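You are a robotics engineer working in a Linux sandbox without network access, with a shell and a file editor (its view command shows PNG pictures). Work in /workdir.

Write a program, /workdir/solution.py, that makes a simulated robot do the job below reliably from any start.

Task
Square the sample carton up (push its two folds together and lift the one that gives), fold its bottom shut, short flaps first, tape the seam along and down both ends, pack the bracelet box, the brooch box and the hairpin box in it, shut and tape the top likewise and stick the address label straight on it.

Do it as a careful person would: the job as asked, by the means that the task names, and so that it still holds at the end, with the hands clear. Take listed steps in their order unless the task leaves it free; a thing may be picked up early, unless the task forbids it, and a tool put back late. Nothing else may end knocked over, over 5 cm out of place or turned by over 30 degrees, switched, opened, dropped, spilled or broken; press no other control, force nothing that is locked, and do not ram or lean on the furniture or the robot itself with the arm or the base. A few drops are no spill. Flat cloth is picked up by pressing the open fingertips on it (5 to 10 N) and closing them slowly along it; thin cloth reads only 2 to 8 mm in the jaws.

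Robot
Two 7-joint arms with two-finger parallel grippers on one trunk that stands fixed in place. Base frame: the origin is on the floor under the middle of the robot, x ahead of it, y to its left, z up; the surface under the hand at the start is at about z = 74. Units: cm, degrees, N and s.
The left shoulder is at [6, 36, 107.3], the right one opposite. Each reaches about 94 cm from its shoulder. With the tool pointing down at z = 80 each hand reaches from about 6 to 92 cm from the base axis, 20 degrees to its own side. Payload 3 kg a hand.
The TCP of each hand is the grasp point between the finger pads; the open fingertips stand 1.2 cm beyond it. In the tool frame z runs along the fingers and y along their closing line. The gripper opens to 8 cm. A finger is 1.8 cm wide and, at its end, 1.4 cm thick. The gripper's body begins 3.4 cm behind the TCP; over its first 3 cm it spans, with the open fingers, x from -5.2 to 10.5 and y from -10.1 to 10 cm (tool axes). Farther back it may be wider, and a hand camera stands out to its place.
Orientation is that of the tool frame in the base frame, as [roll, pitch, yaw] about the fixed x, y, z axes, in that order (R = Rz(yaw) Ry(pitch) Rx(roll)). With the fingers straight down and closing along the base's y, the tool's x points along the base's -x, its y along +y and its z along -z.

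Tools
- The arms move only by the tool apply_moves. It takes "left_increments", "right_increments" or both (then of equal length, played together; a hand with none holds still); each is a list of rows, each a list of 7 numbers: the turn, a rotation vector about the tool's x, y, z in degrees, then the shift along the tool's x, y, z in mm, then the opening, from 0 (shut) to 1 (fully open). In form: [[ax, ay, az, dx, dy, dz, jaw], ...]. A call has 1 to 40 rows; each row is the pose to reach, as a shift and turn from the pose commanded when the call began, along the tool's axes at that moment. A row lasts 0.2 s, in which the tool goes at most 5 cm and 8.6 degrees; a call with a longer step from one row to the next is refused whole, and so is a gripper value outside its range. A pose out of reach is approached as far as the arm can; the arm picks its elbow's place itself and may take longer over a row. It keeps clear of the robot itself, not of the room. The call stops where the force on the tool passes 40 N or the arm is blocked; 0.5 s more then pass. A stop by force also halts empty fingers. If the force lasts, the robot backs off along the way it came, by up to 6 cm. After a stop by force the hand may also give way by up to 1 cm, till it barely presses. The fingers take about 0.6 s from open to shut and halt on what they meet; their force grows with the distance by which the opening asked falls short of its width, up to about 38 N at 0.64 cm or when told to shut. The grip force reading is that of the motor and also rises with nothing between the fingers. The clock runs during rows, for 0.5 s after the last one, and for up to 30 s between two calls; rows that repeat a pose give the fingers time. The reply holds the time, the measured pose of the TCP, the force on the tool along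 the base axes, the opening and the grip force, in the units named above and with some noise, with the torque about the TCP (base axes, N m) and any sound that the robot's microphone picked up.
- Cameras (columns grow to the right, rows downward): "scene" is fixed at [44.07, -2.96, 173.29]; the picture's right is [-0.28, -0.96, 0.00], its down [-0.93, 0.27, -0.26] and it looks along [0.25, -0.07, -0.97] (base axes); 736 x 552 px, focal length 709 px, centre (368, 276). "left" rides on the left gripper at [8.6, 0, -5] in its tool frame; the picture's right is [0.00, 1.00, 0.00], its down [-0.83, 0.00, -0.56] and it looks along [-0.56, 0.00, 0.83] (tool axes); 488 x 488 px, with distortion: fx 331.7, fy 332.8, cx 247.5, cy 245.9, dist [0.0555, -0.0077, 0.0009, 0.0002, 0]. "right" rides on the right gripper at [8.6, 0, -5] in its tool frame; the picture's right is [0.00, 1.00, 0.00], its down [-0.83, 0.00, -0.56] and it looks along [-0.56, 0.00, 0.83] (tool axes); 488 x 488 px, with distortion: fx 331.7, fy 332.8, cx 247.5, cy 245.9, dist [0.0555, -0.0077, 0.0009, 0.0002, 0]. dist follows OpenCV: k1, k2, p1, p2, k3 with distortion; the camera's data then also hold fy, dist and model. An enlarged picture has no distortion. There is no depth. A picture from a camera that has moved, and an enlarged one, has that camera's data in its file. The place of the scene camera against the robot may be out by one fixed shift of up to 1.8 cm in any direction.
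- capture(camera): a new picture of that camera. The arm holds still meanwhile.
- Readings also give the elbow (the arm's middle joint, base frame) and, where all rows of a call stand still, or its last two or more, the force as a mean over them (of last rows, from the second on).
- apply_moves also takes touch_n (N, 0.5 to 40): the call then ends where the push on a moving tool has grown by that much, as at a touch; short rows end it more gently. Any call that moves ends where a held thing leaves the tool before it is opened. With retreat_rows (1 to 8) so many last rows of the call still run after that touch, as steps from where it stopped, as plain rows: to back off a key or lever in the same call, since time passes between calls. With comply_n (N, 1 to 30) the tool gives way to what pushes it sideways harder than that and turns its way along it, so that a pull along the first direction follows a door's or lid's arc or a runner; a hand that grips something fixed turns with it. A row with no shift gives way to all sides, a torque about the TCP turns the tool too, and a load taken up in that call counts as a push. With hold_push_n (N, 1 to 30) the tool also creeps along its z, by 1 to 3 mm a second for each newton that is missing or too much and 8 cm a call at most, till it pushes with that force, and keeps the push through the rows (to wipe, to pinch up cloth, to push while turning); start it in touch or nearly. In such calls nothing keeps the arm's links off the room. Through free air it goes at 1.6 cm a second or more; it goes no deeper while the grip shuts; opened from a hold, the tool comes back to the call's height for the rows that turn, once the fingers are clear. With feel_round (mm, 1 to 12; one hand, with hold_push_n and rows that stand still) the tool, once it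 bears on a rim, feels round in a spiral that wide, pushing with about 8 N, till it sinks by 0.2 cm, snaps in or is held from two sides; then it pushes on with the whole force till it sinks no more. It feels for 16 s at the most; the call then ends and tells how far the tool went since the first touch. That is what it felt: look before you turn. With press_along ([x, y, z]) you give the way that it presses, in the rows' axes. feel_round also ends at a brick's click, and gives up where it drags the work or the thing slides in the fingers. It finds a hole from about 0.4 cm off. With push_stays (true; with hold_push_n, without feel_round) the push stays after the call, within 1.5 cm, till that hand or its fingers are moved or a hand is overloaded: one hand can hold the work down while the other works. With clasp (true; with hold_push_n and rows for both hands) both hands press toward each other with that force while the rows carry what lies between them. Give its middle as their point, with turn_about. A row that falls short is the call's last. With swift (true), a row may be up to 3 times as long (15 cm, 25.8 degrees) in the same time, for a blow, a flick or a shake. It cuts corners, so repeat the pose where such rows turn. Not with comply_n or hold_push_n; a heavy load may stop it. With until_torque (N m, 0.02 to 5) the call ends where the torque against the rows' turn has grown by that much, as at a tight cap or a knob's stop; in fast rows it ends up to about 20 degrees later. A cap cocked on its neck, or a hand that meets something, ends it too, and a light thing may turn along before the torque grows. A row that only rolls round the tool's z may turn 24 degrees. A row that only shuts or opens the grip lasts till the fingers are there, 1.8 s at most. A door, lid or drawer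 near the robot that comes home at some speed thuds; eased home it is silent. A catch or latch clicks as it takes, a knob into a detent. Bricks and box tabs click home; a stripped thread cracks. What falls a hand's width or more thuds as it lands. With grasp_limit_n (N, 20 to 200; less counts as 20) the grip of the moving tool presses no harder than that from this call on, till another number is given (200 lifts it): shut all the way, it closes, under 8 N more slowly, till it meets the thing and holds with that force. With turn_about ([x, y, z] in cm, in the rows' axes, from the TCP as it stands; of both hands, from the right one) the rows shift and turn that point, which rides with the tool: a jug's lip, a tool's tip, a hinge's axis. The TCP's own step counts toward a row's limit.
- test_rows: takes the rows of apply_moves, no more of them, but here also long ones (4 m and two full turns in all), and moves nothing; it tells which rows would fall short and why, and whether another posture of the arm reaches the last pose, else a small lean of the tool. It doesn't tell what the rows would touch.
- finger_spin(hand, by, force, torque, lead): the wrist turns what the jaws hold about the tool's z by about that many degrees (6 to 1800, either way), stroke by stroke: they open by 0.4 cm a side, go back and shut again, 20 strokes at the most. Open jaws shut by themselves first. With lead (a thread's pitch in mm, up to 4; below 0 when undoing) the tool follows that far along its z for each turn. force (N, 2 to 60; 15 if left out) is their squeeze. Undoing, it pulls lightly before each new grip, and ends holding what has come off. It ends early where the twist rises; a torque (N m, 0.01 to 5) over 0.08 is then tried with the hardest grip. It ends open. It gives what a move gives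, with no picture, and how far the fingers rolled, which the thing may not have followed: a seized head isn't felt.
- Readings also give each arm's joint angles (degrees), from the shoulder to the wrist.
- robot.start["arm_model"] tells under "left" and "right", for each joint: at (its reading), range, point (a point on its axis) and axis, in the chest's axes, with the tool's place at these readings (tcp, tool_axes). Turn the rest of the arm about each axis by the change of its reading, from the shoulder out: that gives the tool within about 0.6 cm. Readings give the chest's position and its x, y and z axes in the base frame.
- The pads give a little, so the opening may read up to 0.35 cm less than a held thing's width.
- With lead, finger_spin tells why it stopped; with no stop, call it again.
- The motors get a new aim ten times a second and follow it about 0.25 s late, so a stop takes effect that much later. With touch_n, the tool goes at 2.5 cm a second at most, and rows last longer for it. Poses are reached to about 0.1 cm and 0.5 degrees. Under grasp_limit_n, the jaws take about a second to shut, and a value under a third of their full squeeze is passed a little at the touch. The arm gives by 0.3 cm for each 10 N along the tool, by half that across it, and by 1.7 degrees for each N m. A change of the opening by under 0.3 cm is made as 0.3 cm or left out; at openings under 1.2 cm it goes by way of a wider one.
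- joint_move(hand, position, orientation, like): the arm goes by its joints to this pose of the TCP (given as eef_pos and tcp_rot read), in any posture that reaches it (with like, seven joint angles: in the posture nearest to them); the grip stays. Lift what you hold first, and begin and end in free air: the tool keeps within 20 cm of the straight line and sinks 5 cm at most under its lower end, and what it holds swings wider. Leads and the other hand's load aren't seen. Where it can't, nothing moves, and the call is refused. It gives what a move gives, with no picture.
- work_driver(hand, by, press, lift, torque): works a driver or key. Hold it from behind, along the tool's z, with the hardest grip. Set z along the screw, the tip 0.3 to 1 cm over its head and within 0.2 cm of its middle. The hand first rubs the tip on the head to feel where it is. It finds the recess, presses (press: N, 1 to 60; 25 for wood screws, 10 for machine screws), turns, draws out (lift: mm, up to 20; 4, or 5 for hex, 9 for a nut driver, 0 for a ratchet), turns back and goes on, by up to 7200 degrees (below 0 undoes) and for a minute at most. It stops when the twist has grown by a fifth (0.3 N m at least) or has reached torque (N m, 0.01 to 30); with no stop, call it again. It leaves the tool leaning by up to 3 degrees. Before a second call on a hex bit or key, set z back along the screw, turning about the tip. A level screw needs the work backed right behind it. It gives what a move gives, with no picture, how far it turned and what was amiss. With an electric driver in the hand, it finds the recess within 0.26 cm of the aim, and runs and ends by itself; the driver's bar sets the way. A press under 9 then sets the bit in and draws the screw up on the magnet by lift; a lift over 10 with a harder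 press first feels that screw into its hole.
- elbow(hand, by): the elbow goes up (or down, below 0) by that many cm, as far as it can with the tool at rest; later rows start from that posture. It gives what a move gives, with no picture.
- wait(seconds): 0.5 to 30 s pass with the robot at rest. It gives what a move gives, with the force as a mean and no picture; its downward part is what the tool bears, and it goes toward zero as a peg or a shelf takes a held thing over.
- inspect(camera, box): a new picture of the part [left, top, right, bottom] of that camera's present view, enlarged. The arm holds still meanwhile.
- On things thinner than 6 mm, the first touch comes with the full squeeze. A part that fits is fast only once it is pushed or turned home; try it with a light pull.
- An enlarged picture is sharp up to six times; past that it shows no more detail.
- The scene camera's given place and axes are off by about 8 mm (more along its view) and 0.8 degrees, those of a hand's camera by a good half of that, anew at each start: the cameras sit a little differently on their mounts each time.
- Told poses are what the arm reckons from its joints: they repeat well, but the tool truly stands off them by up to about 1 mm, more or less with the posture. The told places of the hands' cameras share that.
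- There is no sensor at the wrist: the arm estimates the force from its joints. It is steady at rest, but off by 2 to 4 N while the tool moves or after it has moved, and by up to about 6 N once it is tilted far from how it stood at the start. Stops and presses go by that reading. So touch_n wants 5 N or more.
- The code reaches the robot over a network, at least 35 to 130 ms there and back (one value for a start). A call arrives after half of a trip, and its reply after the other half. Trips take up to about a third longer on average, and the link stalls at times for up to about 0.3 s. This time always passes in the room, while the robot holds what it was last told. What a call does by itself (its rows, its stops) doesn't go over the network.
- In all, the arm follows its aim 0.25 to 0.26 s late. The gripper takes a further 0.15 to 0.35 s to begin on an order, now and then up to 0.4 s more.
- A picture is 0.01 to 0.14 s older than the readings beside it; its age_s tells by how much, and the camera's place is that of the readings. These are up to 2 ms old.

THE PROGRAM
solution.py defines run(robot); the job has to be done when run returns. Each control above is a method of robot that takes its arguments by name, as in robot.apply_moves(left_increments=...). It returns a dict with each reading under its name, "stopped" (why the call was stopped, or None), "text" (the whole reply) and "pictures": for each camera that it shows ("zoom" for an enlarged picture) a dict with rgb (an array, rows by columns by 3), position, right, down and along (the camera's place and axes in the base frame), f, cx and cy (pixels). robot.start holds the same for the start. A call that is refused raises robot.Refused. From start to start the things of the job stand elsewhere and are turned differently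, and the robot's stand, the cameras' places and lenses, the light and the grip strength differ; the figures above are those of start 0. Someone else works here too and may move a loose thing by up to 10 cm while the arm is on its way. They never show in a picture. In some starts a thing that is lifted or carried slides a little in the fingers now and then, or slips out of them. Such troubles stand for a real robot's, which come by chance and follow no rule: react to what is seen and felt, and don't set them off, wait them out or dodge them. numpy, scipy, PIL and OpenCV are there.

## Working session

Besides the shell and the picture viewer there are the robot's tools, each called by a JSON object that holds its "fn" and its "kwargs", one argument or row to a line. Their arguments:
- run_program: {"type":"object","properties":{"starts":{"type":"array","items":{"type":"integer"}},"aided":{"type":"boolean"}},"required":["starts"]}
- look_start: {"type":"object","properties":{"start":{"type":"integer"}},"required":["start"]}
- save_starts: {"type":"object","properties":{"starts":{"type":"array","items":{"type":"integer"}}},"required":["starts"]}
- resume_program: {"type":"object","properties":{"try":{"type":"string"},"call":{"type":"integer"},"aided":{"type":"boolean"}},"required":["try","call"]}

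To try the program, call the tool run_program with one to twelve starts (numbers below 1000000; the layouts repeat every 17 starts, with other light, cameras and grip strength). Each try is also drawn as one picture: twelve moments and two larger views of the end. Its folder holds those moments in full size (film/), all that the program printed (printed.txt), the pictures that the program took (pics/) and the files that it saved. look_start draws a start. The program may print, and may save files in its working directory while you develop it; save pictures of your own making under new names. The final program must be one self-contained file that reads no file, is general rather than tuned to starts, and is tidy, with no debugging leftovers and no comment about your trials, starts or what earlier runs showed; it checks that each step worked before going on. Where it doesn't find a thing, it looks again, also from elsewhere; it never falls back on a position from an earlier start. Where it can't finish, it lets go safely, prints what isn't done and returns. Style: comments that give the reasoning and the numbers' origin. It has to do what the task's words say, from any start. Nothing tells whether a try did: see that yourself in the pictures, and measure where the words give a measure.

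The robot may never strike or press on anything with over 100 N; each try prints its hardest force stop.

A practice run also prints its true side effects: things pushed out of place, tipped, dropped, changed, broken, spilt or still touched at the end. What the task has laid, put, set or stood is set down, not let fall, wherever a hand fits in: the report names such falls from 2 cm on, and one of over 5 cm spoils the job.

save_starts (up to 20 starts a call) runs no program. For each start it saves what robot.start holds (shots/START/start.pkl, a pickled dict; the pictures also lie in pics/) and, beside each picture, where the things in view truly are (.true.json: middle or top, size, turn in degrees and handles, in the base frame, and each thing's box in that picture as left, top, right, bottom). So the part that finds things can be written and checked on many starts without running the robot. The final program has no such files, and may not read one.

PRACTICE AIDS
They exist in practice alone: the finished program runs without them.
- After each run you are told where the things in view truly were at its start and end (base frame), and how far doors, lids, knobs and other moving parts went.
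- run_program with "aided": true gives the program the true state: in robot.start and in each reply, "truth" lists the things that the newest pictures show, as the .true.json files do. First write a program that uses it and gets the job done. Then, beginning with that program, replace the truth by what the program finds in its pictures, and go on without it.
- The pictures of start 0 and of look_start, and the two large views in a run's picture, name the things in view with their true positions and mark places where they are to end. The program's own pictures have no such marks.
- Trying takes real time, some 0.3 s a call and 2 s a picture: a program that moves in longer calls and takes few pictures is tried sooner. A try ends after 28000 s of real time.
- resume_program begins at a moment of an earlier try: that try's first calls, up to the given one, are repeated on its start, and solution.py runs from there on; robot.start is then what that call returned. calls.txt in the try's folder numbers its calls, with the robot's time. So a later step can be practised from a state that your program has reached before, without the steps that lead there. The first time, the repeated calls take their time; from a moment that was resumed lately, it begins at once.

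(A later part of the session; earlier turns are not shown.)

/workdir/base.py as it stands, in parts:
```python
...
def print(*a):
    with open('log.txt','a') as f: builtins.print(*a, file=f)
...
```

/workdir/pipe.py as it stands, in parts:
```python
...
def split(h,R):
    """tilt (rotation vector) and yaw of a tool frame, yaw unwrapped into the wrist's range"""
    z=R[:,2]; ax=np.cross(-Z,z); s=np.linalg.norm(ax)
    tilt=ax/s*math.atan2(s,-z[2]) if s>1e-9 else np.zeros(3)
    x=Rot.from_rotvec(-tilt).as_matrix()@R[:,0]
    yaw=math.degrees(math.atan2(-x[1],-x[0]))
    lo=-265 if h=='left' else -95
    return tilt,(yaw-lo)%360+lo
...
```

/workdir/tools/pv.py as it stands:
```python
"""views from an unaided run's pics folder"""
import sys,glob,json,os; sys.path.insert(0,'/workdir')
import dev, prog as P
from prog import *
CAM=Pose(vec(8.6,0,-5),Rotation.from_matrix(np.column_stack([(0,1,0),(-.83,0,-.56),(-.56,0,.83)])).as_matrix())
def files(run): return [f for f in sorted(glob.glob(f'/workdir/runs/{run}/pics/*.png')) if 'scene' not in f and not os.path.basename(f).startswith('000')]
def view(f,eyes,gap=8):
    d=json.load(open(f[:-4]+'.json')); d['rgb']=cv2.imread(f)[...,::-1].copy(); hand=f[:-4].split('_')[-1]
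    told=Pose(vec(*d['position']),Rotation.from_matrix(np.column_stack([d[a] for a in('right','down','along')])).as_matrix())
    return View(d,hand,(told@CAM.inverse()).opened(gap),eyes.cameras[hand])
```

```bash
cd /workdir; sed -n 1095,1112p solution.py; sed -n 1385,1436p solution.py; cat > /tmp/queue.txt <<'E'
129_start214/pics/305 -2.45 2.1 80.8 15 1.0 v
129_start214/pics/305 -2.45 2.45 80.8 15 1.0 v
129_start214/pics/305 -2.45 2.7 80.8 15 1.0 v
129_start214/pics/305 -2.45 2.25 80.8 10 1.0 v
E
cat runs/135_*/printed.txt
```

```text
        return self.accept('the gun in the hand', found, 0.3)[0]


# ---------------------------------------------------------------- the job

class Job:
    """The steps. Each looks before it touches and checks what it has done."""

    # With the seam at this heading the right hand can draw the gun along it while the left holds the flaps.
    SEAM = -60
    # With its elbow turned in, the left arm's wrist stays clear of its limits while it pushes on the left end wall.
    ELBOW_IN = [80, 17, -70, 110, 53, 94, -129]
    # The boxes in their order: the TCP's place in the carton along a and n, its height, the camera's heading from a.
    # The hairpin box's lower end comes down 0.4 cm past the edge of the bottom's short flap, so that it cannot catch.
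    PACKING = {'brooch': (1.9, -2.0, 80.8, 194), 'hairpin': (-2.45, 2.45, 80.8, 10), 'bracelet': (0, 1.25, 81.0, -90)}

    def __init__(self, robot):
        self.arms = Arms(robot)
        edges = grip.inverse().place(box_shape(name).strokes()[0])
        load = np.vstack([edges @ turned(Y, angle) for angle in (0, 30, 60)])
        self.arms.carry(hand, goal + 3 * Z, load, self.solids(but=name))

    def set_box(self, hand, name, grip, spot):
        arms, pose = self.arms, spot @ grip
        self.carry_box(hand, name, grip, pose)
        arms.go(hand, pose.opened(None) + 2 * Z)
        arms.go(hand, pose.opened(None) + (-0.3 * Z), step=0.25, touch_n=6)
        self.put_down = None
        arms.grip(hand, pose.gap)
        arms.go(hand, pose + 11 * Z, settle=2)

    def pack(self):
        """Brooch and hairpin box go side by side on the floor, the bracelet box across them.

        So all stay 0.5 cm or more clear of the short flaps, which swing down past level when they are creased.
        """
        arms = self.arms
        name = self.next_box()
        along, across, z, turn = self.PACKING[name]

        def choose(box):
            return max(((self.room_for('left', box @ grip, self.obstacles(name)), 'left', grip)
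                        for grip in self.packing_grips(name)), key=first)

        def goal():
            k = self.carton
            return Pose(k.c + along * k.a + across * k.n + z * Z, upright(direction(k.heading + turn)))
        self.view_carton(hands=['right'], apart=24)
        _, grip = self.take_box(name, choose)
        self.carry_box('left', name, grip, goal())
        self.carton = self.eyes.carton(self.eyes.look(*HANDS), self.carton)
        arms.go('left', [goal().at_height(arms.aim['left'].p[2]), goal() + 4 * Z], step=2)
        if arms.go('left', goal(), step=0.4, touch_n=8) and arms.pose('left').p[2] > z + 1.5:
            raise Snag(f'the {name} box does not go into the carton')
        self.put_down = None
        arms.grip('left', BOXES[name][1] + 0.5)
        arms.go('left', goal().at_height(100), settle=2)
        self.note_packed(self.eyes.look('left'))
        if name not in self.packed:
            raise Snag(f'the {name} box is not in the carton')

    def next_box(self):
        return next(name for name in self.PACKING if name not in self.packed)

    def note_packed(self, views):
        name = self.next_box()
        if any(self.eyes.shows_inside(name, view, self.carton) for view in views):
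            self.packed.append(name)
            del self.boxes[name]

-3.1 2.45 80.8 10 0.5 v
over | ha -0.46 2.91 z82.2 y10 t20 | br 0.63 -2.35 z76.7 y17 t7 | sa -0.34 7.70 z79.0 y-0 t90 F[-0. -0. -0.]
down False 80.93 | ha -0.41 3.00 z78.3 y10 t20 | br 0.63 -2.35 z76.7 y17 t7 | sa -0.34 7.70 z79.0 y-0 t90 F[ 1. -1.  3.]
open | ha -0.74 2.84 z76.6 y10 t2 | br 0.63 -2.35 z76.7 y17 t7 | sa -0.34 7.70 z79.0 y-0 t90 F[ 0. -1.  2.]
end | ha -0.74 2.84 z76.6 y10 t2 | br 0.63 -2.35 z76.7 y17 t7 | sa -0.34 7.70 z79.0 y-0 t90 F[-0. -0.  0.]
```

```bash
cd /workdir; cp tools/x_pack.py solution.py
```

```text
(no output)
```

{"fn": "resume_program", "kwargs": {
  "try": "129_start214",
  "call": 259,
  "aided": true
}}

```text
start 214: the program ran to its end; ended at 618 s after 8 calls; force stops 0; side effects: none; picture: runs/136_start214/film.png
truly, at the start (base frame, cm): sample carton middle [64.6, -25.3, 74.2], turned -94.0 degrees; bracelet box middle [73.5, -1.5, 75.6], turned -75.0 degrees; sample carton inside top [60.4, -25.1, 81.8], turned -94.0 degrees; brooch box middle [65.2, 13.9, 75.8], turned -99.0 degrees; hairpin box middle [51.2, -7.2, 75.5], turned 92.0 degrees; address label middle [84.9, 8.7, 81.5], turned -89.0 degrees; sample carton back bottom flap middle [55.0, -39.7, 75.1], turned to 0.0 degrees (shut 90.0, open 0.0); sample carton back wall middle [63.6, -40.3, 75.1], turned to 178.0 degrees (shut 90.0, open 0.0); sample carton front bottom flap middle [56.0, -24.8, 74.2], turned to 0.0 degrees (shut 90.0, open 0.0); sample carton left bottom flap middle [56.6, -21.3, 74.8], turned to 0.0 degrees (shut 90.0, open 0.0); sample carton left wall middle [64.8, -21.8, 74.8], turned to 2.0 degrees (shut 90.0, open 0.0); blue tape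 gun middle [61.2, -59.4, 76.9], turned 14.0 degrees; sample carton back top flap middle [72.2, -40.9, 75.1], turned to 0.0 degrees (shut 90.0, open 0.0); label feeder middle [87.5, 8.7, 77.7], turned -89.0 degrees; sample carton front top flap middle [73.2, -25.9, 74.2], turned to 0.0 degrees (shut 90.0, open 0.0); sample carton left top flap middle [73.1, -22.4, 74.8], turned to 0.0 degrees (shut 90.0, open 0.0)
truly, at the end (base frame, cm): sample carton middle [61.0, -11.4, 79.0], turned -60.0 degrees; bracelet box middle [42.0, 25.9, 75.6], turned -90.0 degrees; sample carton inside top [54.3, -15.3, 74.8], turned -60.0 degrees; brooch box middle [52.8, -17.3, 76.7], turned -133.0 degrees; hairpin box middle [56.8, -14.0, 76.6], turned -135.0 degrees; address label middle [84.9, 8.7, 81.5], turned -89.0 degrees; sample carton left top flap middle [48.8, -5.9, 87.2], turned to -0.9 degrees (shut 90.0, open 0.0); sample carton front top flap middle [64.1, -9.6, 85.0], turned to -72.3 degrees (shut 90.0, open 0.0); sample carton right top flap middle [60.2, -25.2, 87.2], turned to 0.1 degrees (shut 90.0, open 0.0); sample carton back top flap middle [44.8, -21.7, 84.6], turned to -78.4 degrees (shut 90.0, open 0.0); sample carton left wall middle [48.8, -6.0, 79.0], turned to 87.4 degrees (shut 90.0, open 0.0); sample carton back wall middle [48.1, -19.8, 79.0], turned to 92.6 degrees (shut 90.0, open 0.0); sample carton right wall middle [60.2, -25.2, 79.0], turned to 87.4 degrees (shut 90.0, open 0.0); sample carton left bottom flap middle [50.9, -9.2, 74.6], turned to 91.0 degrees (shut 90.0, open 0.0); sample carton front bottom flap middle [57.7, -13.4, 74.2], turned to 90.3 degrees (shut 90.0, open 0.0); sample carton back bottom flap middle [51.4, -17.8, 74.2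], turned to 90.4 degrees (shut 90.0, open 0.0)
truly, parts that move: sample carton back bottom flap turns from 90 (shut) to 0 (open) degrees: 0 at the start, 0 to 90.4 on the way, 90.4 at the end; sample carton back wall turns from 90 (shut) to 0 (open) degrees: 178 at the start, 92.6 to 178 on the way, 92.6 at the end; sample carton front bottom flap turns from 90 (shut) to 0 (open) degrees: 0 at the start, 0 to 90.3 on the way, 90.3 at the end; sample carton left bottom flap turns from 90 (shut) to 0 (open) degrees: 0 at the start, 0 to 91.4 on the way, 91 at the end; sample carton left wall turns from 90 (shut) to 0 (open) degrees: 2 at the start, 2 to 87.4 on the way, 87.4 at the end; sample carton back top flap turns from 90 (shut) to 0 (open) degrees: 0 at the start, -78.4 to 0 on the way, -78.4 at the end; sample carton front top flap turns from 90 (shut) to 0 (open) degrees: 0 at the start, -83.6 to 0 on the way, -72.3 at the end; sample carton left top flap turns from 90 (shut) to 0 (open) degrees: 0 at the start, -0.9 to 0 on the way, -0.9 at the end
-2.45 2.1 80.8 15 1.0 v
over | ha 0.24 2.73 z82.2 y15 t20 | br 0.63 -2.35 z76.7 y17 t7 | sa -0.34 7.70 z79.0 y-0 t90 F[-0. -0.  0.]
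down False 80.91 | ha 0.20 2.87 z78.3 y15 t20 | br 0.63 -2.35 z76.7 y17 t7 | sa -0.34 7.70 z79.0 y-0 t90 F[ 0. -0.  4.]
open | ha -0.21 2.76 z76.6 y15 t3 | br 0.63 -2.35 z76.7 y17 t7 | sa -0.34 7.70 z79.0 y-0 t90 F[ 0. -1.  2.]
end | ha -0.21 2.76 z76.6 y15 t3 | br 0.63 -2.35 z76.7 y17 t7 | sa -0.34 7.70 z79.0 y-0 t90 F[ 0. -1.  1.]
```

{"fn": "resume_program", "kwargs": {
  "try": "129_start214",
  "call": 259,
  "aided": true
}}

```text
start 214: the program ran to its end; ended at 618 s after 8 calls; force stops 0; side effects: none; picture: runs/137_start214/film.png
truly, at the start (base frame, cm): sample carton middle [64.6, -25.3, 74.2], turned -94.0 degrees; bracelet box middle [73.5, -1.5, 75.6], turned -75.0 degrees; sample carton inside top [60.4, -25.1, 81.8], turned -94.0 degrees; brooch box middle [65.2, 13.9, 75.8], turned -99.0 degrees; hairpin box middle [51.2, -7.2, 75.5], turned 92.0 degrees; address label middle [84.9, 8.7, 81.5], turned -89.0 degrees; sample carton back bottom flap middle [55.0, -39.7, 75.1], turned to 0.0 degrees (shut 90.0, open 0.0); sample carton back wall middle [63.6, -40.3, 75.1], turned to 178.0 degrees (shut 90.0, open 0.0); sample carton front bottom flap middle [56.0, -24.8, 74.2], turned to 0.0 degrees (shut 90.0, open 0.0); sample carton left bottom flap middle [56.6, -21.3, 74.8], turned to 0.0 degrees (shut 90.0, open 0.0); sample carton left wall middle [64.8, -21.8, 74.8], turned to 2.0 degrees (shut 90.0, open 0.0); blue tape gun middle [61.2, -59.4, 76.9], turned 14.0 degrees; sample carton back top flap middle [72.2, -40.9, 75.1], turned to 0.0 degrees (shut 90.0, open 0.0); label feeder middle [87.5, 8.7, 77.7], turned -89.0 degrees; sample carton front top flap middle [73.2, -25.9, 74.2], turned to 0.0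 degrees (shut 90.0, open 0.0); sample carton left top flap middle [73.1, -22.4, 74.8], turned to 0.0 degrees (shut 90.0, open 0.0)
truly, at the end (base frame, cm): sample carton middle [61.2, -11.3, 79.0], turned -60.0 degrees; bracelet box middle [42.0, 25.9, 75.6], turned -90.0 degrees; sample carton inside top [54.5, -15.1, 74.8], turned -60.0 degrees; brooch box middle [53.0, -17.1, 76.7], turned -133.0 degrees; hairpin box middle [57.1, -13.8, 76.6], turned -134.0 degrees; address label middle [84.9, 8.7, 81.5], turned -89.0 degrees; sample carton left top flap middle [49.0, -5.7, 87.2], turned to -0.9 degrees (shut 90.0, open 0.0); sample carton front top flap middle [64.3, -9.5, 85.0], turned to -72.3 degrees (shut 90.0, open 0.0); sample carton right top flap middle [60.3, -25.1, 87.2], turned to 0.1 degrees (shut 90.0, open 0.0); sample carton back top flap middle [45.0, -21.4, 84.6], turned to -78.3 degrees (shut 90.0, open 0.0); sample carton left wall middle [49.1, -5.8, 79.0], turned to 87.4 degrees (shut 90.0, open 0.0); sample carton back wall middle [48.2, -19.6, 79.0], turned to 92.6 degrees (shut 90.0, open 0.0); sample carton right wall middle [60.3, -25.1, 79.0], turned to 87.4 degrees (shut 90.0, open 0.0); sample carton left bottom flap middle [51.1, -9.0, 74.6], turned to 91.3 degrees (shut 90.0, open 0.0); sample carton front bottom flap middle [57.9, -13.2, 74.2], turned to 90.3 degrees (shut 90.0, open 0.0); sample carton back bottom flap middle [51.5, -17.7, 74.2], turned to 90.4 degrees (shut 90.0, open 0.0)
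truly, parts that move: sample carton back bottom flap turns from 90 (shut) to 0 (open) degrees: 0 at the start, 0 to 90.4 on the way, 90.4 at the end; sample carton back wall turns from 90 (shut) to 0 (open) degrees: 178 at the start, 92.6 to 178 on the way, 92.6 at the end; sample carton front bottom flap turns from 90 (shut) to 0 (open) degrees: 0 at the start, 0 to 90.3 on the way, 90.3 at the end; sample carton left bottom flap turns from 90 (shut) to 0 (open) degrees: 0 at the start, 0 to 91.4 on the way, 91.3 at the end; sample carton left wall turns from 90 (shut) to 0 (open) degrees: 2 at the start, 2 to 87.4 on the way, 87.4 at the end; sample carton back top flap turns from 90 (shut) to 0 (open) degrees: 0 at the start, -78.4 to 0 on the way, -78.3 at the end; sample carton front top flap turns from 90 (shut) to 0 (open) degrees: 0 at the start, -84.7 to 0 on the way, -72.3 at the end; sample carton left top flap turns from 90 (shut) to 0 (open) degrees: 0 at the start, -0.9 to 0 on the way, -0.9 at the end
-2.45 2.45 80.8 15 1.0 v
over | ha 0.13 3.14 z82.2 y15 t20 | br 0.63 -2.35 z76.7 y17 t7 | sa -0.34 7.70 z79.0 y-0 t90 F[-0. -0.  0.]
down False 80.87 | ha 0.18 3.23 z78.3 y15 t20 | br 0.63 -2.35 z76.7 y17 t7 | sa -0.34 7.70 z79.0 y-0 t90 F[ 1. -0.  3.]
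open | ha -0.23 3.12 z76.6 y16 t2 | br 0.56 -2.08 z76.7 y17 t7 | sa -0.33 7.92 z79.0 y-0 t90 F[0. 0. 2.]
end | ha -0.23 3.12 z76.6 y16 t2 | br 0.56 -2.08 z76.7 y17 t7 | sa -0.33 7.92 z79.0 y-0 t90 F[ 0. -1.  0.]
```

{"fn": "resume_program", "kwargs": {
  "try": "129_start214",
  "call": 259,
  "aided": true
}}

```text
start 214: the program ran to its end; ended at 618 s after 8 calls; force stops 0; side effects: none; picture: runs/138_start214/film.png
truly, at the start (base frame, cm): sample carton middle [64.6, -25.3, 74.2], turned -94.0 degrees; bracelet box middle [73.5, -1.5, 75.6], turned -75.0 degrees; sample carton inside top [60.4, -25.1, 81.8], turned -94.0 degrees; brooch box middle [65.2, 13.9, 75.8], turned -99.0 degrees; hairpin box middle [51.2, -7.2, 75.5], turned 92.0 degrees; address label middle [84.9, 8.7, 81.5], turned -89.0 degrees; sample carton back bottom flap middle [55.0, -39.7, 75.1], turned to 0.0 degrees (shut 90.0, open 0.0); sample carton back wall middle [63.6, -40.3, 75.1], turned to 178.0 degrees (shut 90.0, open 0.0); sample carton front bottom flap middle [56.0, -24.8, 74.2], turned to 0.0 degrees (shut 90.0, open 0.0); sample carton left bottom flap middle [56.6, -21.3, 74.8], turned to 0.0 degrees (shut 90.0, open 0.0); sample carton left wall middle [64.8, -21.8, 74.8], turned to 2.0 degrees (shut 90.0, open 0.0); blue tape gun middle [61.2, -59.4, 76.9], turned 14.0 degrees; sample carton back top flap middle [72.2, -40.9, 75.1], turned to 0.0 degrees (shut 90.0, open 0.0); label feeder middle [87.5, 8.7, 77.7], turned -89.0 degrees; sample carton front top flap middle [73.2, -25.9, 74.2], turned to 0.0 degrees (shut 90.0, open 0.0); sample carton left top flap middle [73.1, -22.4, 74.8], turned to 0.0 degrees (shut 90.0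, open 0.0)
truly, at the end (base frame, cm): sample carton middle [61.3, -11.1, 79.0], turned -60.0 degrees; bracelet box middle [42.0, 25.9, 75.6], turned -90.0 degrees; sample carton inside top [54.7, -15.0, 74.8], turned -60.0 degrees; brooch box middle [53.1, -16.9, 76.7], turned -133.0 degrees; hairpin box middle [57.4, -13.7, 76.6], turned -133.0 degrees; address label middle [84.9, 8.7, 81.5], turned -89.0 degrees; sample carton left top flap middle [49.2, -5.5, 87.2], turned to -0.9 degrees (shut 90.0, open 0.0); sample carton front top flap middle [64.5, -9.3, 85.0], turned to -72.3 degrees (shut 90.0, open 0.0); sample carton right top flap middle [60.5, -24.9, 87.2], turned to 0.1 degrees (shut 90.0, open 0.0); sample carton back top flap middle [45.1, -21.3, 84.6], turned to -78.2 degrees (shut 90.0, open 0.0); sample carton left wall middle [49.2, -5.6, 79.0], turned to 87.4 degrees (shut 90.0, open 0.0); sample carton back wall middle [48.4, -19.4, 79.0], turned to 92.6 degrees (shut 90.0, open 0.0); sample carton right wall middle [60.5, -24.9, 79.0], turned to 87.4 degrees (shut 90.0, open 0.0); sample carton left bottom flap middle [51.3, -8.8, 74.7], turned to 91.3 degrees (shut 90.0, open 0.0); sample carton front bottom flap middle [58.0, -13.0, 74.2], turned to 90.3 degrees (shut 90.0, open 0.0); sample carton back bottom flap middle [51.7, -17.5, 74.2], turned to 90.4 degrees (shut 90.0, open 0.0)
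truly, parts that move: sample carton back bottom flap turns from 90 (shut) to 0 (open) degrees: 0 at the start, 0 to 90.4 on the way, 90.4 at the end; sample carton back wall turns from 90 (shut) to 0 (open) degrees: 178 at the start, 92.6 to 178 on the way, 92.6 at the end; sample carton front bottom flap turns from 90 (shut) to 0 (open) degrees: 0 at the start, 0 to 90.3 on the way, 90.3 at the end; sample carton left bottom flap turns from 90 (shut) to 0 (open) degrees: 0 at the start, 0 to 91.4 on the way, 91.3 at the end; sample carton left wall turns from 90 (shut) to 0 (open) degrees: 2 at the start, 2 to 87.4 on the way, 87.4 at the end; sample carton back top flap turns from 90 (shut) to 0 (open) degrees: 0 at the start, -78.4 to 0 on the way, -78.2 at the end; sample carton front top flap turns from 90 (shut) to 0 (open) degrees: 0 at the start, -84.5 to 0 on the way, -72.3 at the end; sample carton left top flap turns from 90 (shut) to 0 (open) degrees: 0 at the start, -0.9 to 0 on the way, -0.9 at the end
-2.45 2.7 80.8 15 1.0 v
over | ha 0.15 3.37 z82.2 y15 t20 | br 0.63 -2.35 z76.7 y17 t7 | sa -0.34 7.70 z79.0 y-0 t90 F[-0. -0.  0.]
down False 80.89 | ha 0.15 3.37 z78.3 y15 t20 | br 0.63 -2.35 z76.7 y17 t7 | sa -0.34 7.70 z79.0 y-0 t90 F[ 1. -1.  3.]
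open | ha -0.16 3.43 z76.6 y17 t2 | br 0.53 -1.94 z76.7 y17 t7 | sa -0.45 8.11 z79.0 y-0 t90 F[ 0. -1.  2.]
end | ha -0.16 3.43 z76.6 y17 t2 | br 0.44 -1.89 z76.7 y17 t7 | sa -0.45 8.11 z79.0 y-0 t90 F[-0. -1.  0.]
```

```bash
cd /workdir; cat > /tmp/queue.txt <<'E'
129_start214/pics/305 -2.45 1.85 80.8 15 0.5 v
129_start214/pics/305 -2.45 2.45 80.8 15 0.5 v
E
python3 tools/t_held.py 129 128 2>&1 | tail -60; grep -n "BOXES = " -A4 solution.py src/*.py | head
```

```text
brooch 128_start193 288_left.png held [ 0.    0.14 -2.15] e0.65 carton moved 0.04 0.02 -0.1 lands 0.5 -2.1
brooch 128_start194 292_left.png held [-0.07  0.22 -0.99] e0.69 carton moved 0.06 -0.14 -0.4 lands 0.3 -2.4
brooch 128_start195 341_left.png held [-0.1   0.2  -1.96] e0.63 carton moved 0.01 -0.19 0.2 lands 0.5 -2.2
brooch 128_start196 285_left.png held [-0.12  0.2  -3.16] e0.58 carton moved -0.04 -0.07 -0.6 lands 0.7 -2.3
brooch 128_start197 284_left.png held [-0.08  0.16 -1.76] e0.71 carton moved 0.02 -0.07 -0.5 lands 0.4 -2.4
brooch 128_start198 281_left.png held [-0.09  0.18 -2.81] e0.64 carton moved 0.13 -0.05 -0.4 lands 0.2 -2.2
brooch 128_start199 278_left.png held [-0.06  0.2  -2.69] e0.62 carton moved 0.18 -0.02 0.0 lands 0.4 -2.3
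brooch 128_start201 271_left.png held [-0.08  0.15 -1.77] e0.63 carton moved 0.04 0.02 0.1 lands 0.5 -2.4
brooch 128_start202 335_left.png held [-0.04  0.22 -2.04] e0.63 carton moved 0.03 -0.05 -0.6 lands 0.3 -2.4
brooch 128_start203 336_left.png held [ 0.01  0.15 -3.71] e0.54 carton moved 0.11 -0.22 -0.2 lands 0.4 -2.2
brooch 128_start204 284_left.png held [-0.11  0.23 -1.73] e0.62 carton moved -0.11 -0.05 0.3 lands 0.5 -2.0
brooch 129_start205 335_left.png held [-0.08  0.21 -1.72] e0.63 carton moved 0.05 -0.04 -0.0 lands 0.4 -2.2
brooch 129_start206 370_left.png held [-0.09  0.26 -1.67] e0.62 carton moved 0.07 -0.06 -0.5 lands 0.5 -2.3
brooch 129_start207 333_left.png held [-0.09  0.22 -2.48] e0.61 carton moved 0.03 -0.14 0.1 lands 0.4 -2.3
brooch 129_start208 308_left.png held [-0.01  0.24 -2.11] e0.65 carton moved -0.01 -0.11 -0.0 lands 0.6 -2.1
brooch 129_start209 298_left.png held [ 0.01  0.29 -4.29] e0.67 carton moved 0.09 0.06 -0.4 lands 0.3 -2.4
brooch 129_start210 310_left.png held [-0.01  0.32 -3.09] e0.64 carton moved -0.11 -0.11 0.2 lands 0.7 -2.2
brooch 129_start211 352_left.png held [-0.11  0.35  0.72] e0.62 carton moved 0.01 -0.04 -0.4 lands 0.4 -2.4
brooch 129_start212 307_left.png held [-0.07  0.22 -1.99] e0.63 carton moved -0.01 0.04 -0.2 lands 0.6 -2.4
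brooch 129_start213 275_left.png held [-0.08  0.15 -1.54] e0.62 carton moved -0.06 -0.13 0.3 lands 0.7 -2.2
brooch 129_start214 277_left.png held [-0.05  0.18 -0.74] e0.65 carton moved 0.12 -0.13 -0.3 lands 0.3 -2.3
brooch 129_start215 292_left.png held [-0.15  0.17 -2.09] e0.64 carton moved 0.12 -0.09 -0.7 lands 0.5 -2.3
brooch 129_start217 556_left.png held [-0.07  0.27 -1.91] e0.61 carton moved 0.00 -0.05 -0.7 lands 0.4 -2.3
hairpin 128_start193 310_left.png held [-0.28  0.82  4.4 ] e0.58 carton moved -0.21 0.16 0.2 lands 0.1 2.8
hairpin 128_start194 313_left.png held [-0.5   1.81 12.54] e0.38 carton moved -0.21 0.25 0.3 lands 0.1 2.7
hairpin 128_start195 362_left.png held [-0.    0.16 -1.06] e0.69 carton moved -0.40 0.02 0.0 lands 0.3 2.9
hairpin 128_start196 306_left.png held [-0.52  0.85  5.79] e0.52 carton moved -0.26 0.26 0.2 lands 0.8 2.8
hairpin 128_start197 314_left.png held [-0.11  0.19 -0.07] e0.63 carton moved -0.17 0.16 0.3 lands -0.1 2.7
hairpin 128_start198 302_left.png held [-0.1   0.19 -0.27] e0.60 carton moved -0.13 0.20 0.3 lands -0.1 2.7
hairpin 128_start199 299_left.png held [-0.07  0.19  0.05] e0.54 carton moved -0.09 0.06 -0.0 lands -0.2 2.7
hairpin 128_start201 292_left.png held [ 0.01  0.14 -1.99] e0.66 carton moved -0.34 0.21 -0.1 lands 0.1 2.6
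hairpin 128_start202 357_left.png held [ 0.02  0.16 -0.4 ] e0.69 carton moved -0.42 0.10 -0.2 lands 0.3 2.8
hairpin 128_start203 357_left.png held [-0.4   0.03  0.29] e0.46 carton moved -0.46 0.07 -0.6 lands -0.0 2.9
hairpin 128_start204 305_left.png held [-0.08  0.22 -0.04] e0.64 carton moved -0.29 0.18 0.3 lands 0.0 2.8
hairpin 129_start205 354_left.png held [ 0.01  0.14 -1.84] e0.65 carton moved -0.28 0.03 -0.1 lands 0.2 2.9
hairpin 129_start206 390_left.png held [ 0.06  0.25 -6.5 ] e0.65 carton moved -0.27 0.17 -0.0 lands 0.0 2.7
hairpin 129_start207 354_left.png held [ 0.01  0.13 -1.36] e0.68 carton moved -0.30 0.24 0.3 lands 0.1 2.7
hairpin 129_start208 329_left.png held [-0.04  0.19 -0.08] e0.70 carton moved -0.17 0.15 0.0 lands 0.1 2.8
hairpin 129_start209 319_left.png held [-0.05  0.2  -0.81] e0.67 carton moved -0.26 0.14 0.4 lands 0.1 2.7
hairpin 129_start210 446_left.png held [-0.01  0.16 -1.41] e0.72 carton moved -0.17 0.16 0.1 lands 0.1 2.8
hairpin 129_start211 374_left.png held [-0.57  1.53 11.33] e0.46 carton moved -0.14 0.18 0.1 lands -0.1 2.7
hairpin 129_start212 327_left.png held [-0.06  0.17 -0.58] e0.73 carton moved -0.28 0.17 0.2 lands 0.2 2.8
hairpin 129_start213 295_left.png held [-0.1   0.16  0.54] e0.62 carton moved -0.36 0.06 0.3 lands 0.1 2.8
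hairpin 129_start214 299_left.png held [ 0.    0.15 -0.7 ] e0.64 carton moved -0.19 0.08 0.5 lands 0.9 3.0
hairpin 129_start215 313_left.png held [-0.08  0.22 -1.08] e0.63 carton moved -0.25 0.14 0.4 lands 1.3 2.6
hairpin 129_start217 576_left.png held [-0.04  0.23 -0.54] e0.59 carton moved -0.37 0.15 0.3 lands 1.0 2.9
src/b_things.py:75:BOXES = {'bracelet': vec(10.5, 5.0, 3.2), 'brooch': vec(7.5, 5.2, 3.6), 'hairpin': vec(9.5, 4.4, 3.0)}
src/b_things.py-76-
src/b_things.py-77-# The tape gun's axes: from the handle's middle toward the nose, to the roll's side, and away from the steel plate.
src/b_things.py-78-ROLL, ROLLER = vec(13.0, 2.65, 0), vec(23.2, -3.2, 0)       # their middles; the radii are 5.35 and 1.2
src/b_things.py-79-NOSE_TIP = vec(24.4, 0, -2.9)       # how far the nose and the plate stand out
```

{"fn": "resume_program", "kwargs": {
  "try": "129_start214",
  "call": 259,
  "aided": true
}}

```text
start 214: the program ran to its end; ended at 618 s after 8 calls; force stops 0; side effects: none; picture: runs/139_start214/film.png
truly, at the start (base frame, cm): sample carton middle [64.6, -25.3, 74.2], turned -94.0 degrees; bracelet box middle [73.5, -1.5, 75.6], turned -75.0 degrees; sample carton inside top [60.4, -25.1, 81.8], turned -94.0 degrees; brooch box middle [65.2, 13.9, 75.8], turned -99.0 degrees; hairpin box middle [51.2, -7.2, 75.5], turned 92.0 degrees; address label middle [84.9, 8.7, 81.5], turned -89.0 degrees; sample carton back bottom flap middle [55.0, -39.7, 75.1], turned to 0.0 degrees (shut 90.0, open 0.0); sample carton back wall middle [63.6, -40.3, 75.1], turned to 178.0 degrees (shut 90.0, open 0.0); sample carton front bottom flap middle [56.0, -24.8, 74.2], turned to 0.0 degrees (shut 90.0, open 0.0); sample carton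 left bottom flap middle [56.6, -21.3, 74.8], turned to 0.0 degrees (shut 90.0, open 0.0); sample carton left wall middle [64.8, -21.8, 74.8], turned to 2.0 degrees (shut 90.0, open 0.0); blue tape gun middle [61.2, -59.4, 76.9], turned 14.0 degrees; sample carton back top flap middle [72.2, -40.9, 75.1], turned to 0.0 degrees (shut 90.0, open 0.0); label feeder middle [87.5, 8.7, 77.7], turned -89.0 degrees; sample carton front top flap middle [73.2, -25.9, 74.2], turned to 0.0 degrees (shut 90.0, open 0.0); sample carton left top flap middle [73.1, -22.4, 74.8], turned to 0.0 degrees (shut 90.0, open 0.0)
truly, at the end (base frame, cm): sample carton middle [61.0, -11.4, 79.0], turned -60.0 degrees; bracelet box middle [42.0, 25.9, 75.6], turned -90.0 degrees; sample carton inside top [54.4, -15.3, 74.8], turned -60.0 degrees; brooch box middle [53.0, -17.4, 76.4], turned -134.0 degrees; hairpin box middle [58.8, -13.0, 77.0], turned -56.0 degrees; address label middle [84.9, 8.7, 81.5], turned -89.0 degrees; sample carton left top flap middle [48.8, -5.9, 87.2], turned to -0.9 degrees (shut 90.0, open 0.0); sample carton front top flap middle [64.1, -9.6, 85.0], turned to -72.2 degrees (shut 90.0, open 0.0); sample carton right top flap middle [60.2, -25.2, 87.2], turned to 0.1 degrees (shut 90.0, open 0.0); sample carton back top flap middle [44.8, -21.7, 84.6], turned to -78.4 degrees (shut 90.0, open 0.0); sample carton left wall middle [48.8, -6.0, 79.0], turned to 87.4 degrees (shut 90.0, open 0.0); sample carton back wall middle [48.1, -19.8, 79.0], turned to 92.6 degrees (shut 90.0, open 0.0); sample carton right wall middle [60.2, -25.2, 79.0], turned to 87.4 degrees (shut 90.0, open 0.0); sample carton left bottom flap middle [50.9, -9.2, 74.6], turned to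 90.6 degrees (shut 90.0, open 0.0); sample carton front bottom flap middle [57.7, -13.3, 74.2], turned to 90.3 degrees (shut 90.0, open 0.0); sample carton back bottom flap middle [51.4, -17.8, 74.2], turned to 90.3 degrees (shut 90.0, open 0.0)
truly, parts that move: sample carton back bottom flap turns from 90 (shut) to 0 (open) degrees: 0 at the start, 0 to 90.4 on the way, 90.3 at the end; sample carton back wall turns from 90 (shut) to 0 (open) degrees: 178 at the start, 92.6 to 178 on the way, 92.6 at the end; sample carton front bottom flap turns from 90 (shut) to 0 (open) degrees: 0 at the start, 0 to 90.3 on the way, 90.3 at the end; sample carton left bottom flap turns from 90 (shut) to 0 (open) degrees: 0 at the start, 0 to 91.4 on the way, 90.6 at the end; sample carton left wall turns from 90 (shut) to 0 (open) degrees: 2 at the start, 2 to 87.4 on the way, 87.4 at the end; sample carton back top flap turns from 90 (shut) to 0 (open) degrees: 0 at the start, -78.4 to 0 on the way, -78.4 at the end; sample carton front top flap turns from 90 (shut) to 0 (open) degrees: 0 at the start, -73 to 0 on the way, -72.2 at the end; sample carton left top flap turns from 90 (shut) to 0 (open) degrees: 0 at the start, -0.9 to 0 on the way, -0.9 at the end
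-2.45 1.85 80.8 15 0.5 v
over | ha 0.23 2.51 z82.2 y15 t20 | br 0.63 -2.35 z76.7 y17 t7 | sa -0.34 7.70 z79.0 y-0 t90 F[-0. -0.  0.]
down True 81.61 | ha 0.69 2.71 z80.0 y15 t2 | br 0.82 -2.23 z76.4 y16 t3 | sa -0.34 7.70 z79.0 y-0 t90 F[-0. -1.  1.]
open | ha -0.06 4.99 z77.0 y4 t90 | br 0.82 -2.23 z76.4 y16 t3 | sa -0.34 7.70 z79.0 y-0 t90 F[-0. -0.  1.]
end | ha -0.06 4.99 z77.0 y4 t90 | br 0.82 -2.23 z76.4 y16 t3 | sa -0.34 7.70 z79.0 y-0 t90 F[0. 0. 1.]
```

```bash
cd /workdir; cp view/solution_129.py solution.py; cat tools/t_held.py; cat tools/t_in.py; for r in 129_start213 129_start214 129_start215 129_start217 128_start196; do echo $r; ls runs/$r/pics | grep png | awk -F_ '{printf "%s ",$0}' | tr ' ' '\n' | sed -n '1,2000p' | wc -l; done
```

```text
"""the box in the jaws just before it is lowered into the carton, and where it lands"""
import sys; sys.path.insert(0,'/workdir/tools')
from pv import *
from multiprocessing import Pool
def one(run):
    fs=files(run); e=Eyes(None)
    try: e.calibrate([view(f,e) for f in fs[:6]])
    except Snag: pass
    res=[]
    for i,f in enumerate(fs[:-2]):
        if not(f.endswith('left.png') and fs[i+1].endswith('right.png') and fs[i+2].endswith('left.png')): continue
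        d=json.load(open(fs[i+2][:-4]+'.json'))
        if abs(d['position'][2]-105)>0.4: continue
        t=view(fs[i+2],e,5.4).tool; h=heading_of(t.R[:,0])
        if t.R[2,2]>-0.999 or not(40<t.p[0]<65 and -25<t.p[1]<0): continue
        for name,(al,ac,z,turn) in Job.PACKING.items():
            if abs(wrap(h-turn+60))<9:
                w=BOXES[name][1]; v=view(f,e,w); r=view(fs[i+1],e); after=view(fs[i+2],e,w+.5)
                grip=Job.box_grip(name,1,*((4.0, 0, 1.9) if name == 'bracelet' else (1.3, 20, 1.2)))
                def pose(p): return v.tool@Pose(vec(p[0],0,p[1]),turned(Y,p[2]))@grip.inverse()
                fo=fit([v,r],lambda p: box_shape(name).at(pose(p)),[(0,0,0),(0,0,-20)],(1.5,1,15))
                hd=h-turn; c=level(t.p)-al*direction(hd)-ac*direction(hd+90); k=Carton(c,wrap(hd),'upright',92.6).folded(near=-75,far=-75)
                k2=e.carton([after],k)
                zz=TABLE+0.95+BOXES[name][2]/2+(3.4 if name=='bracelet' else 0)
                f2=fit([after],lambda p: replace(box_shape(name),spots=np.zeros((0,3))).at(lying_at((p[0],p[1],zz),p[2])),[(*(c+(ac if name!='bracelet' else 0)*k.n)[:2],h)],(3,2,12))
                dd=vec(*f2.values[:2],0)-k2.c
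                res.append((name,run,os.path.basename(f),'held',fo.values.round(2),'e%.2f'%fo.edges,'carton moved %.2f %.2f %.1f'%((k2.c-c)@k.a,(k2.c-c)@k.n,k2.heading-k.heading),'lands %.1f %.1f'%(dd@k.a,dd@k.n)))
    return res
if __name__=='__main__':
    runs=sorted(os.path.basename(r) for p in sys.argv[1:] for r in glob.glob(f'/workdir/runs/{p}*'))
    runs=[r for r in runs if len(files(r))>20]
    R=sum(Pool(2).map(one,runs),[])
    for n in ('brooch','hairpin'):
        for r in R:
            if r[0]==n: print(*r)
"""the last view straight into the open carton of each try"""
import sys; sys.path.insert(0,'/workdir/tools')
from pv import *
ims=[]
for r in sorted(glob.glob(f'/workdir/runs/{sys.argv[1]}_start*')):
    fs=[f for f in files(os.path.basename(r)) if 'left' in f and abs((p:=json.load(open(f[:-4]+'.json'))['position'])[2]-105)<.4 and 35<p[0]<66 and -32<p[1]<-8]
    im=cv2.imread(fs[-1])[0:290,90:400].copy() if fs else np.zeros((290,310,3),np.uint8)
    cv2.putText(im,r[-3:],(5,25),0,.8,(0,0,255),2); ims.append(im)
ims+=[ims[0]*0]*(-len(ims)%6)
cv2.imwrite('/workdir/view/in.jpg',np.vstack([np.hstack(ims[i:i+6]) for i in range(0,len(ims),6)]))
129_start213
71
129_start214
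73
129_start215
75
129_start217
170
128_start196
72
```

```bash
cd /workdir; for r in 129_start213 129_start214 129_start215 129_start217 128_start196; do echo $r; grep -n "touch_n.: 8\|touch_n=8" runs/$r/calls.txt | cut -c1-220 | tail -8; done; sed -n 255,268p runs/129_start214/calls.txt | cut -c1-200
```

```text
129_start213
129_start214
129_start215
129_start217
128_start196
255 595.3 s apply_moves
256 604.0 s apply_moves
257 608.3 s apply_moves
258 608.4 s capture
259 608.4 s capture
260 611.2 s apply_moves
261 613.7 s apply_moves
262 615.8 s apply_moves
263 618.2 s apply_moves
264 618.2 s capture
265 619.0 s joint_move
266 619.1 s capture
267 620.2 s apply_moves
268 625.4 s joint_move
```

```bash
cd /workdir; python3 - <<'E'
import glob
for r in sorted(glob.glob('runs/12[89]_start*')):
    L=[l.split() for l in open(r+'/calls.txt') if l[0].isdigit()]
    k=[l[3] for l in L]; t=[float(l[1]) for l in L]
    out=[]
    for i in range(len(L)-7):
        if k[i:i+7]==['capture','capture']+['apply_moves']*4+['capture'] and 1.5<t[i+3]-t[i+2]<3 and 1<t[i+4]-t[i+3]<3:
            out.append(f"{L[i+3][0]}:"+'/'.join('%.1f'%(t[j+1]-t[j]) for j in range(i+1,i+5)))
    print(r[-12:],*out)
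E
```

```text
128_start193 249:2.9/2.6/2.1/2.4 269:3.2/2.7/2.0/2.4 288:2.5/2.6/2.0/2.5
128_start194 251:2.5/2.6/2.0/2.4 271:2.5/2.6/2.5/2.4 290:2.8/2.8/2.0/2.4
128_start195 295:2.8/2.7/2.0/2.5 315:3.1/2.7/2.2/2.5 335:2.6/2.6/2.1/2.4
128_start196 243:2.4/2.6/2.0/2.4 263:2.5/2.6/2.0/2.4 283:2.8/2.6/2.2/2.4
128_start197 244:2.6/2.6/2.0/2.4 272:3.1/2.6/2.1/2.4 292:2.8/2.6/2.2/2.4
128_start198 243:2.8/2.5/2.0/2.4 263:2.4/2.5/2.2/2.3 282:2.9/2.6/2.1/2.4
128_start199 240:2.7/2.6/2.2/2.3 260:3.0/2.6/2.0/2.3 280:2.8/2.5/2.2/2.4
128_start200
128_start201 229:2.6/2.7/2.2/2.5 249:2.9/2.6/2.3/2.4 268:3.1/2.7/2.0/2.5
128_start202 295:2.7/2.5/2.2/2.4 315:2.3/2.6/1.9/2.4 335:2.8/2.5/2.0/2.4
128_start203 293:2.3/2.5/2.0/2.4 313:2.3/2.6/1.9/2.4 332:2.9/2.6/2.3/2.4
128_start204 246:2.7/2.6/2.1/2.4 266:2.9/2.6/1.9/2.4 286:2.7/2.6/2.2/2.3
129_start205 291:3.1/2.6/2.2/2.5 310:3.1/2.7/2.6/2.5 330:2.4/2.7/2.0/2.4
129_start206 327:3.0/2.5/2.1/2.4 346:2.7/2.5/2.0/2.3 410:2.8/2.5/2.2/2.3
129_start207 289:3.0/2.6/1.9/2.4 309:3.1/2.5/2.0/2.4 329:2.7/2.6/2.0/2.4
129_start208 269:2.8/2.6/2.1/2.4 289:3.0/2.6/2.1/2.4 309:2.7/2.6/2.2/2.4
129_start209 253:3.0/2.6/2.2/2.4 273:2.8/2.6/2.0/2.5 293:2.9/2.6/2.7/2.4
129_start210 266:2.9/2.6/2.0/2.5 396:2.9/2.6/2.4/2.4 415:2.5/2.6/2.1/2.4
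129_start211 305:2.3/2.6/2.0/2.4 325:2.4/2.6/2.2/2.3 344:2.8/2.7/2.3/2.4
129_start212 266:2.8/2.6/2.2/2.4 285:3.1/2.6/2.1/2.4 349:2.6/2.6/2.2/2.4
129_start213 234:2.7/2.5/2.2/2.3 253:2.8/2.5/2.2/2.3 273:2.4/2.6/2.0/2.3
129_start214 241:2.3/2.5/2.2/2.3 261:2.8/2.5/2.1/2.4 281:2.7/2.6/1.9/2.3
129_start215 249:3.1/2.5/2.0/2.3 269:2.4/2.5/2.1/2.4 288:2.8/2.6/2.1/2.4
129_start217 505:2.9/2.6/2.0/2.5 525:2.9/2.7/2.2/2.4 545:2.4/2.6/2.3/2.4
```

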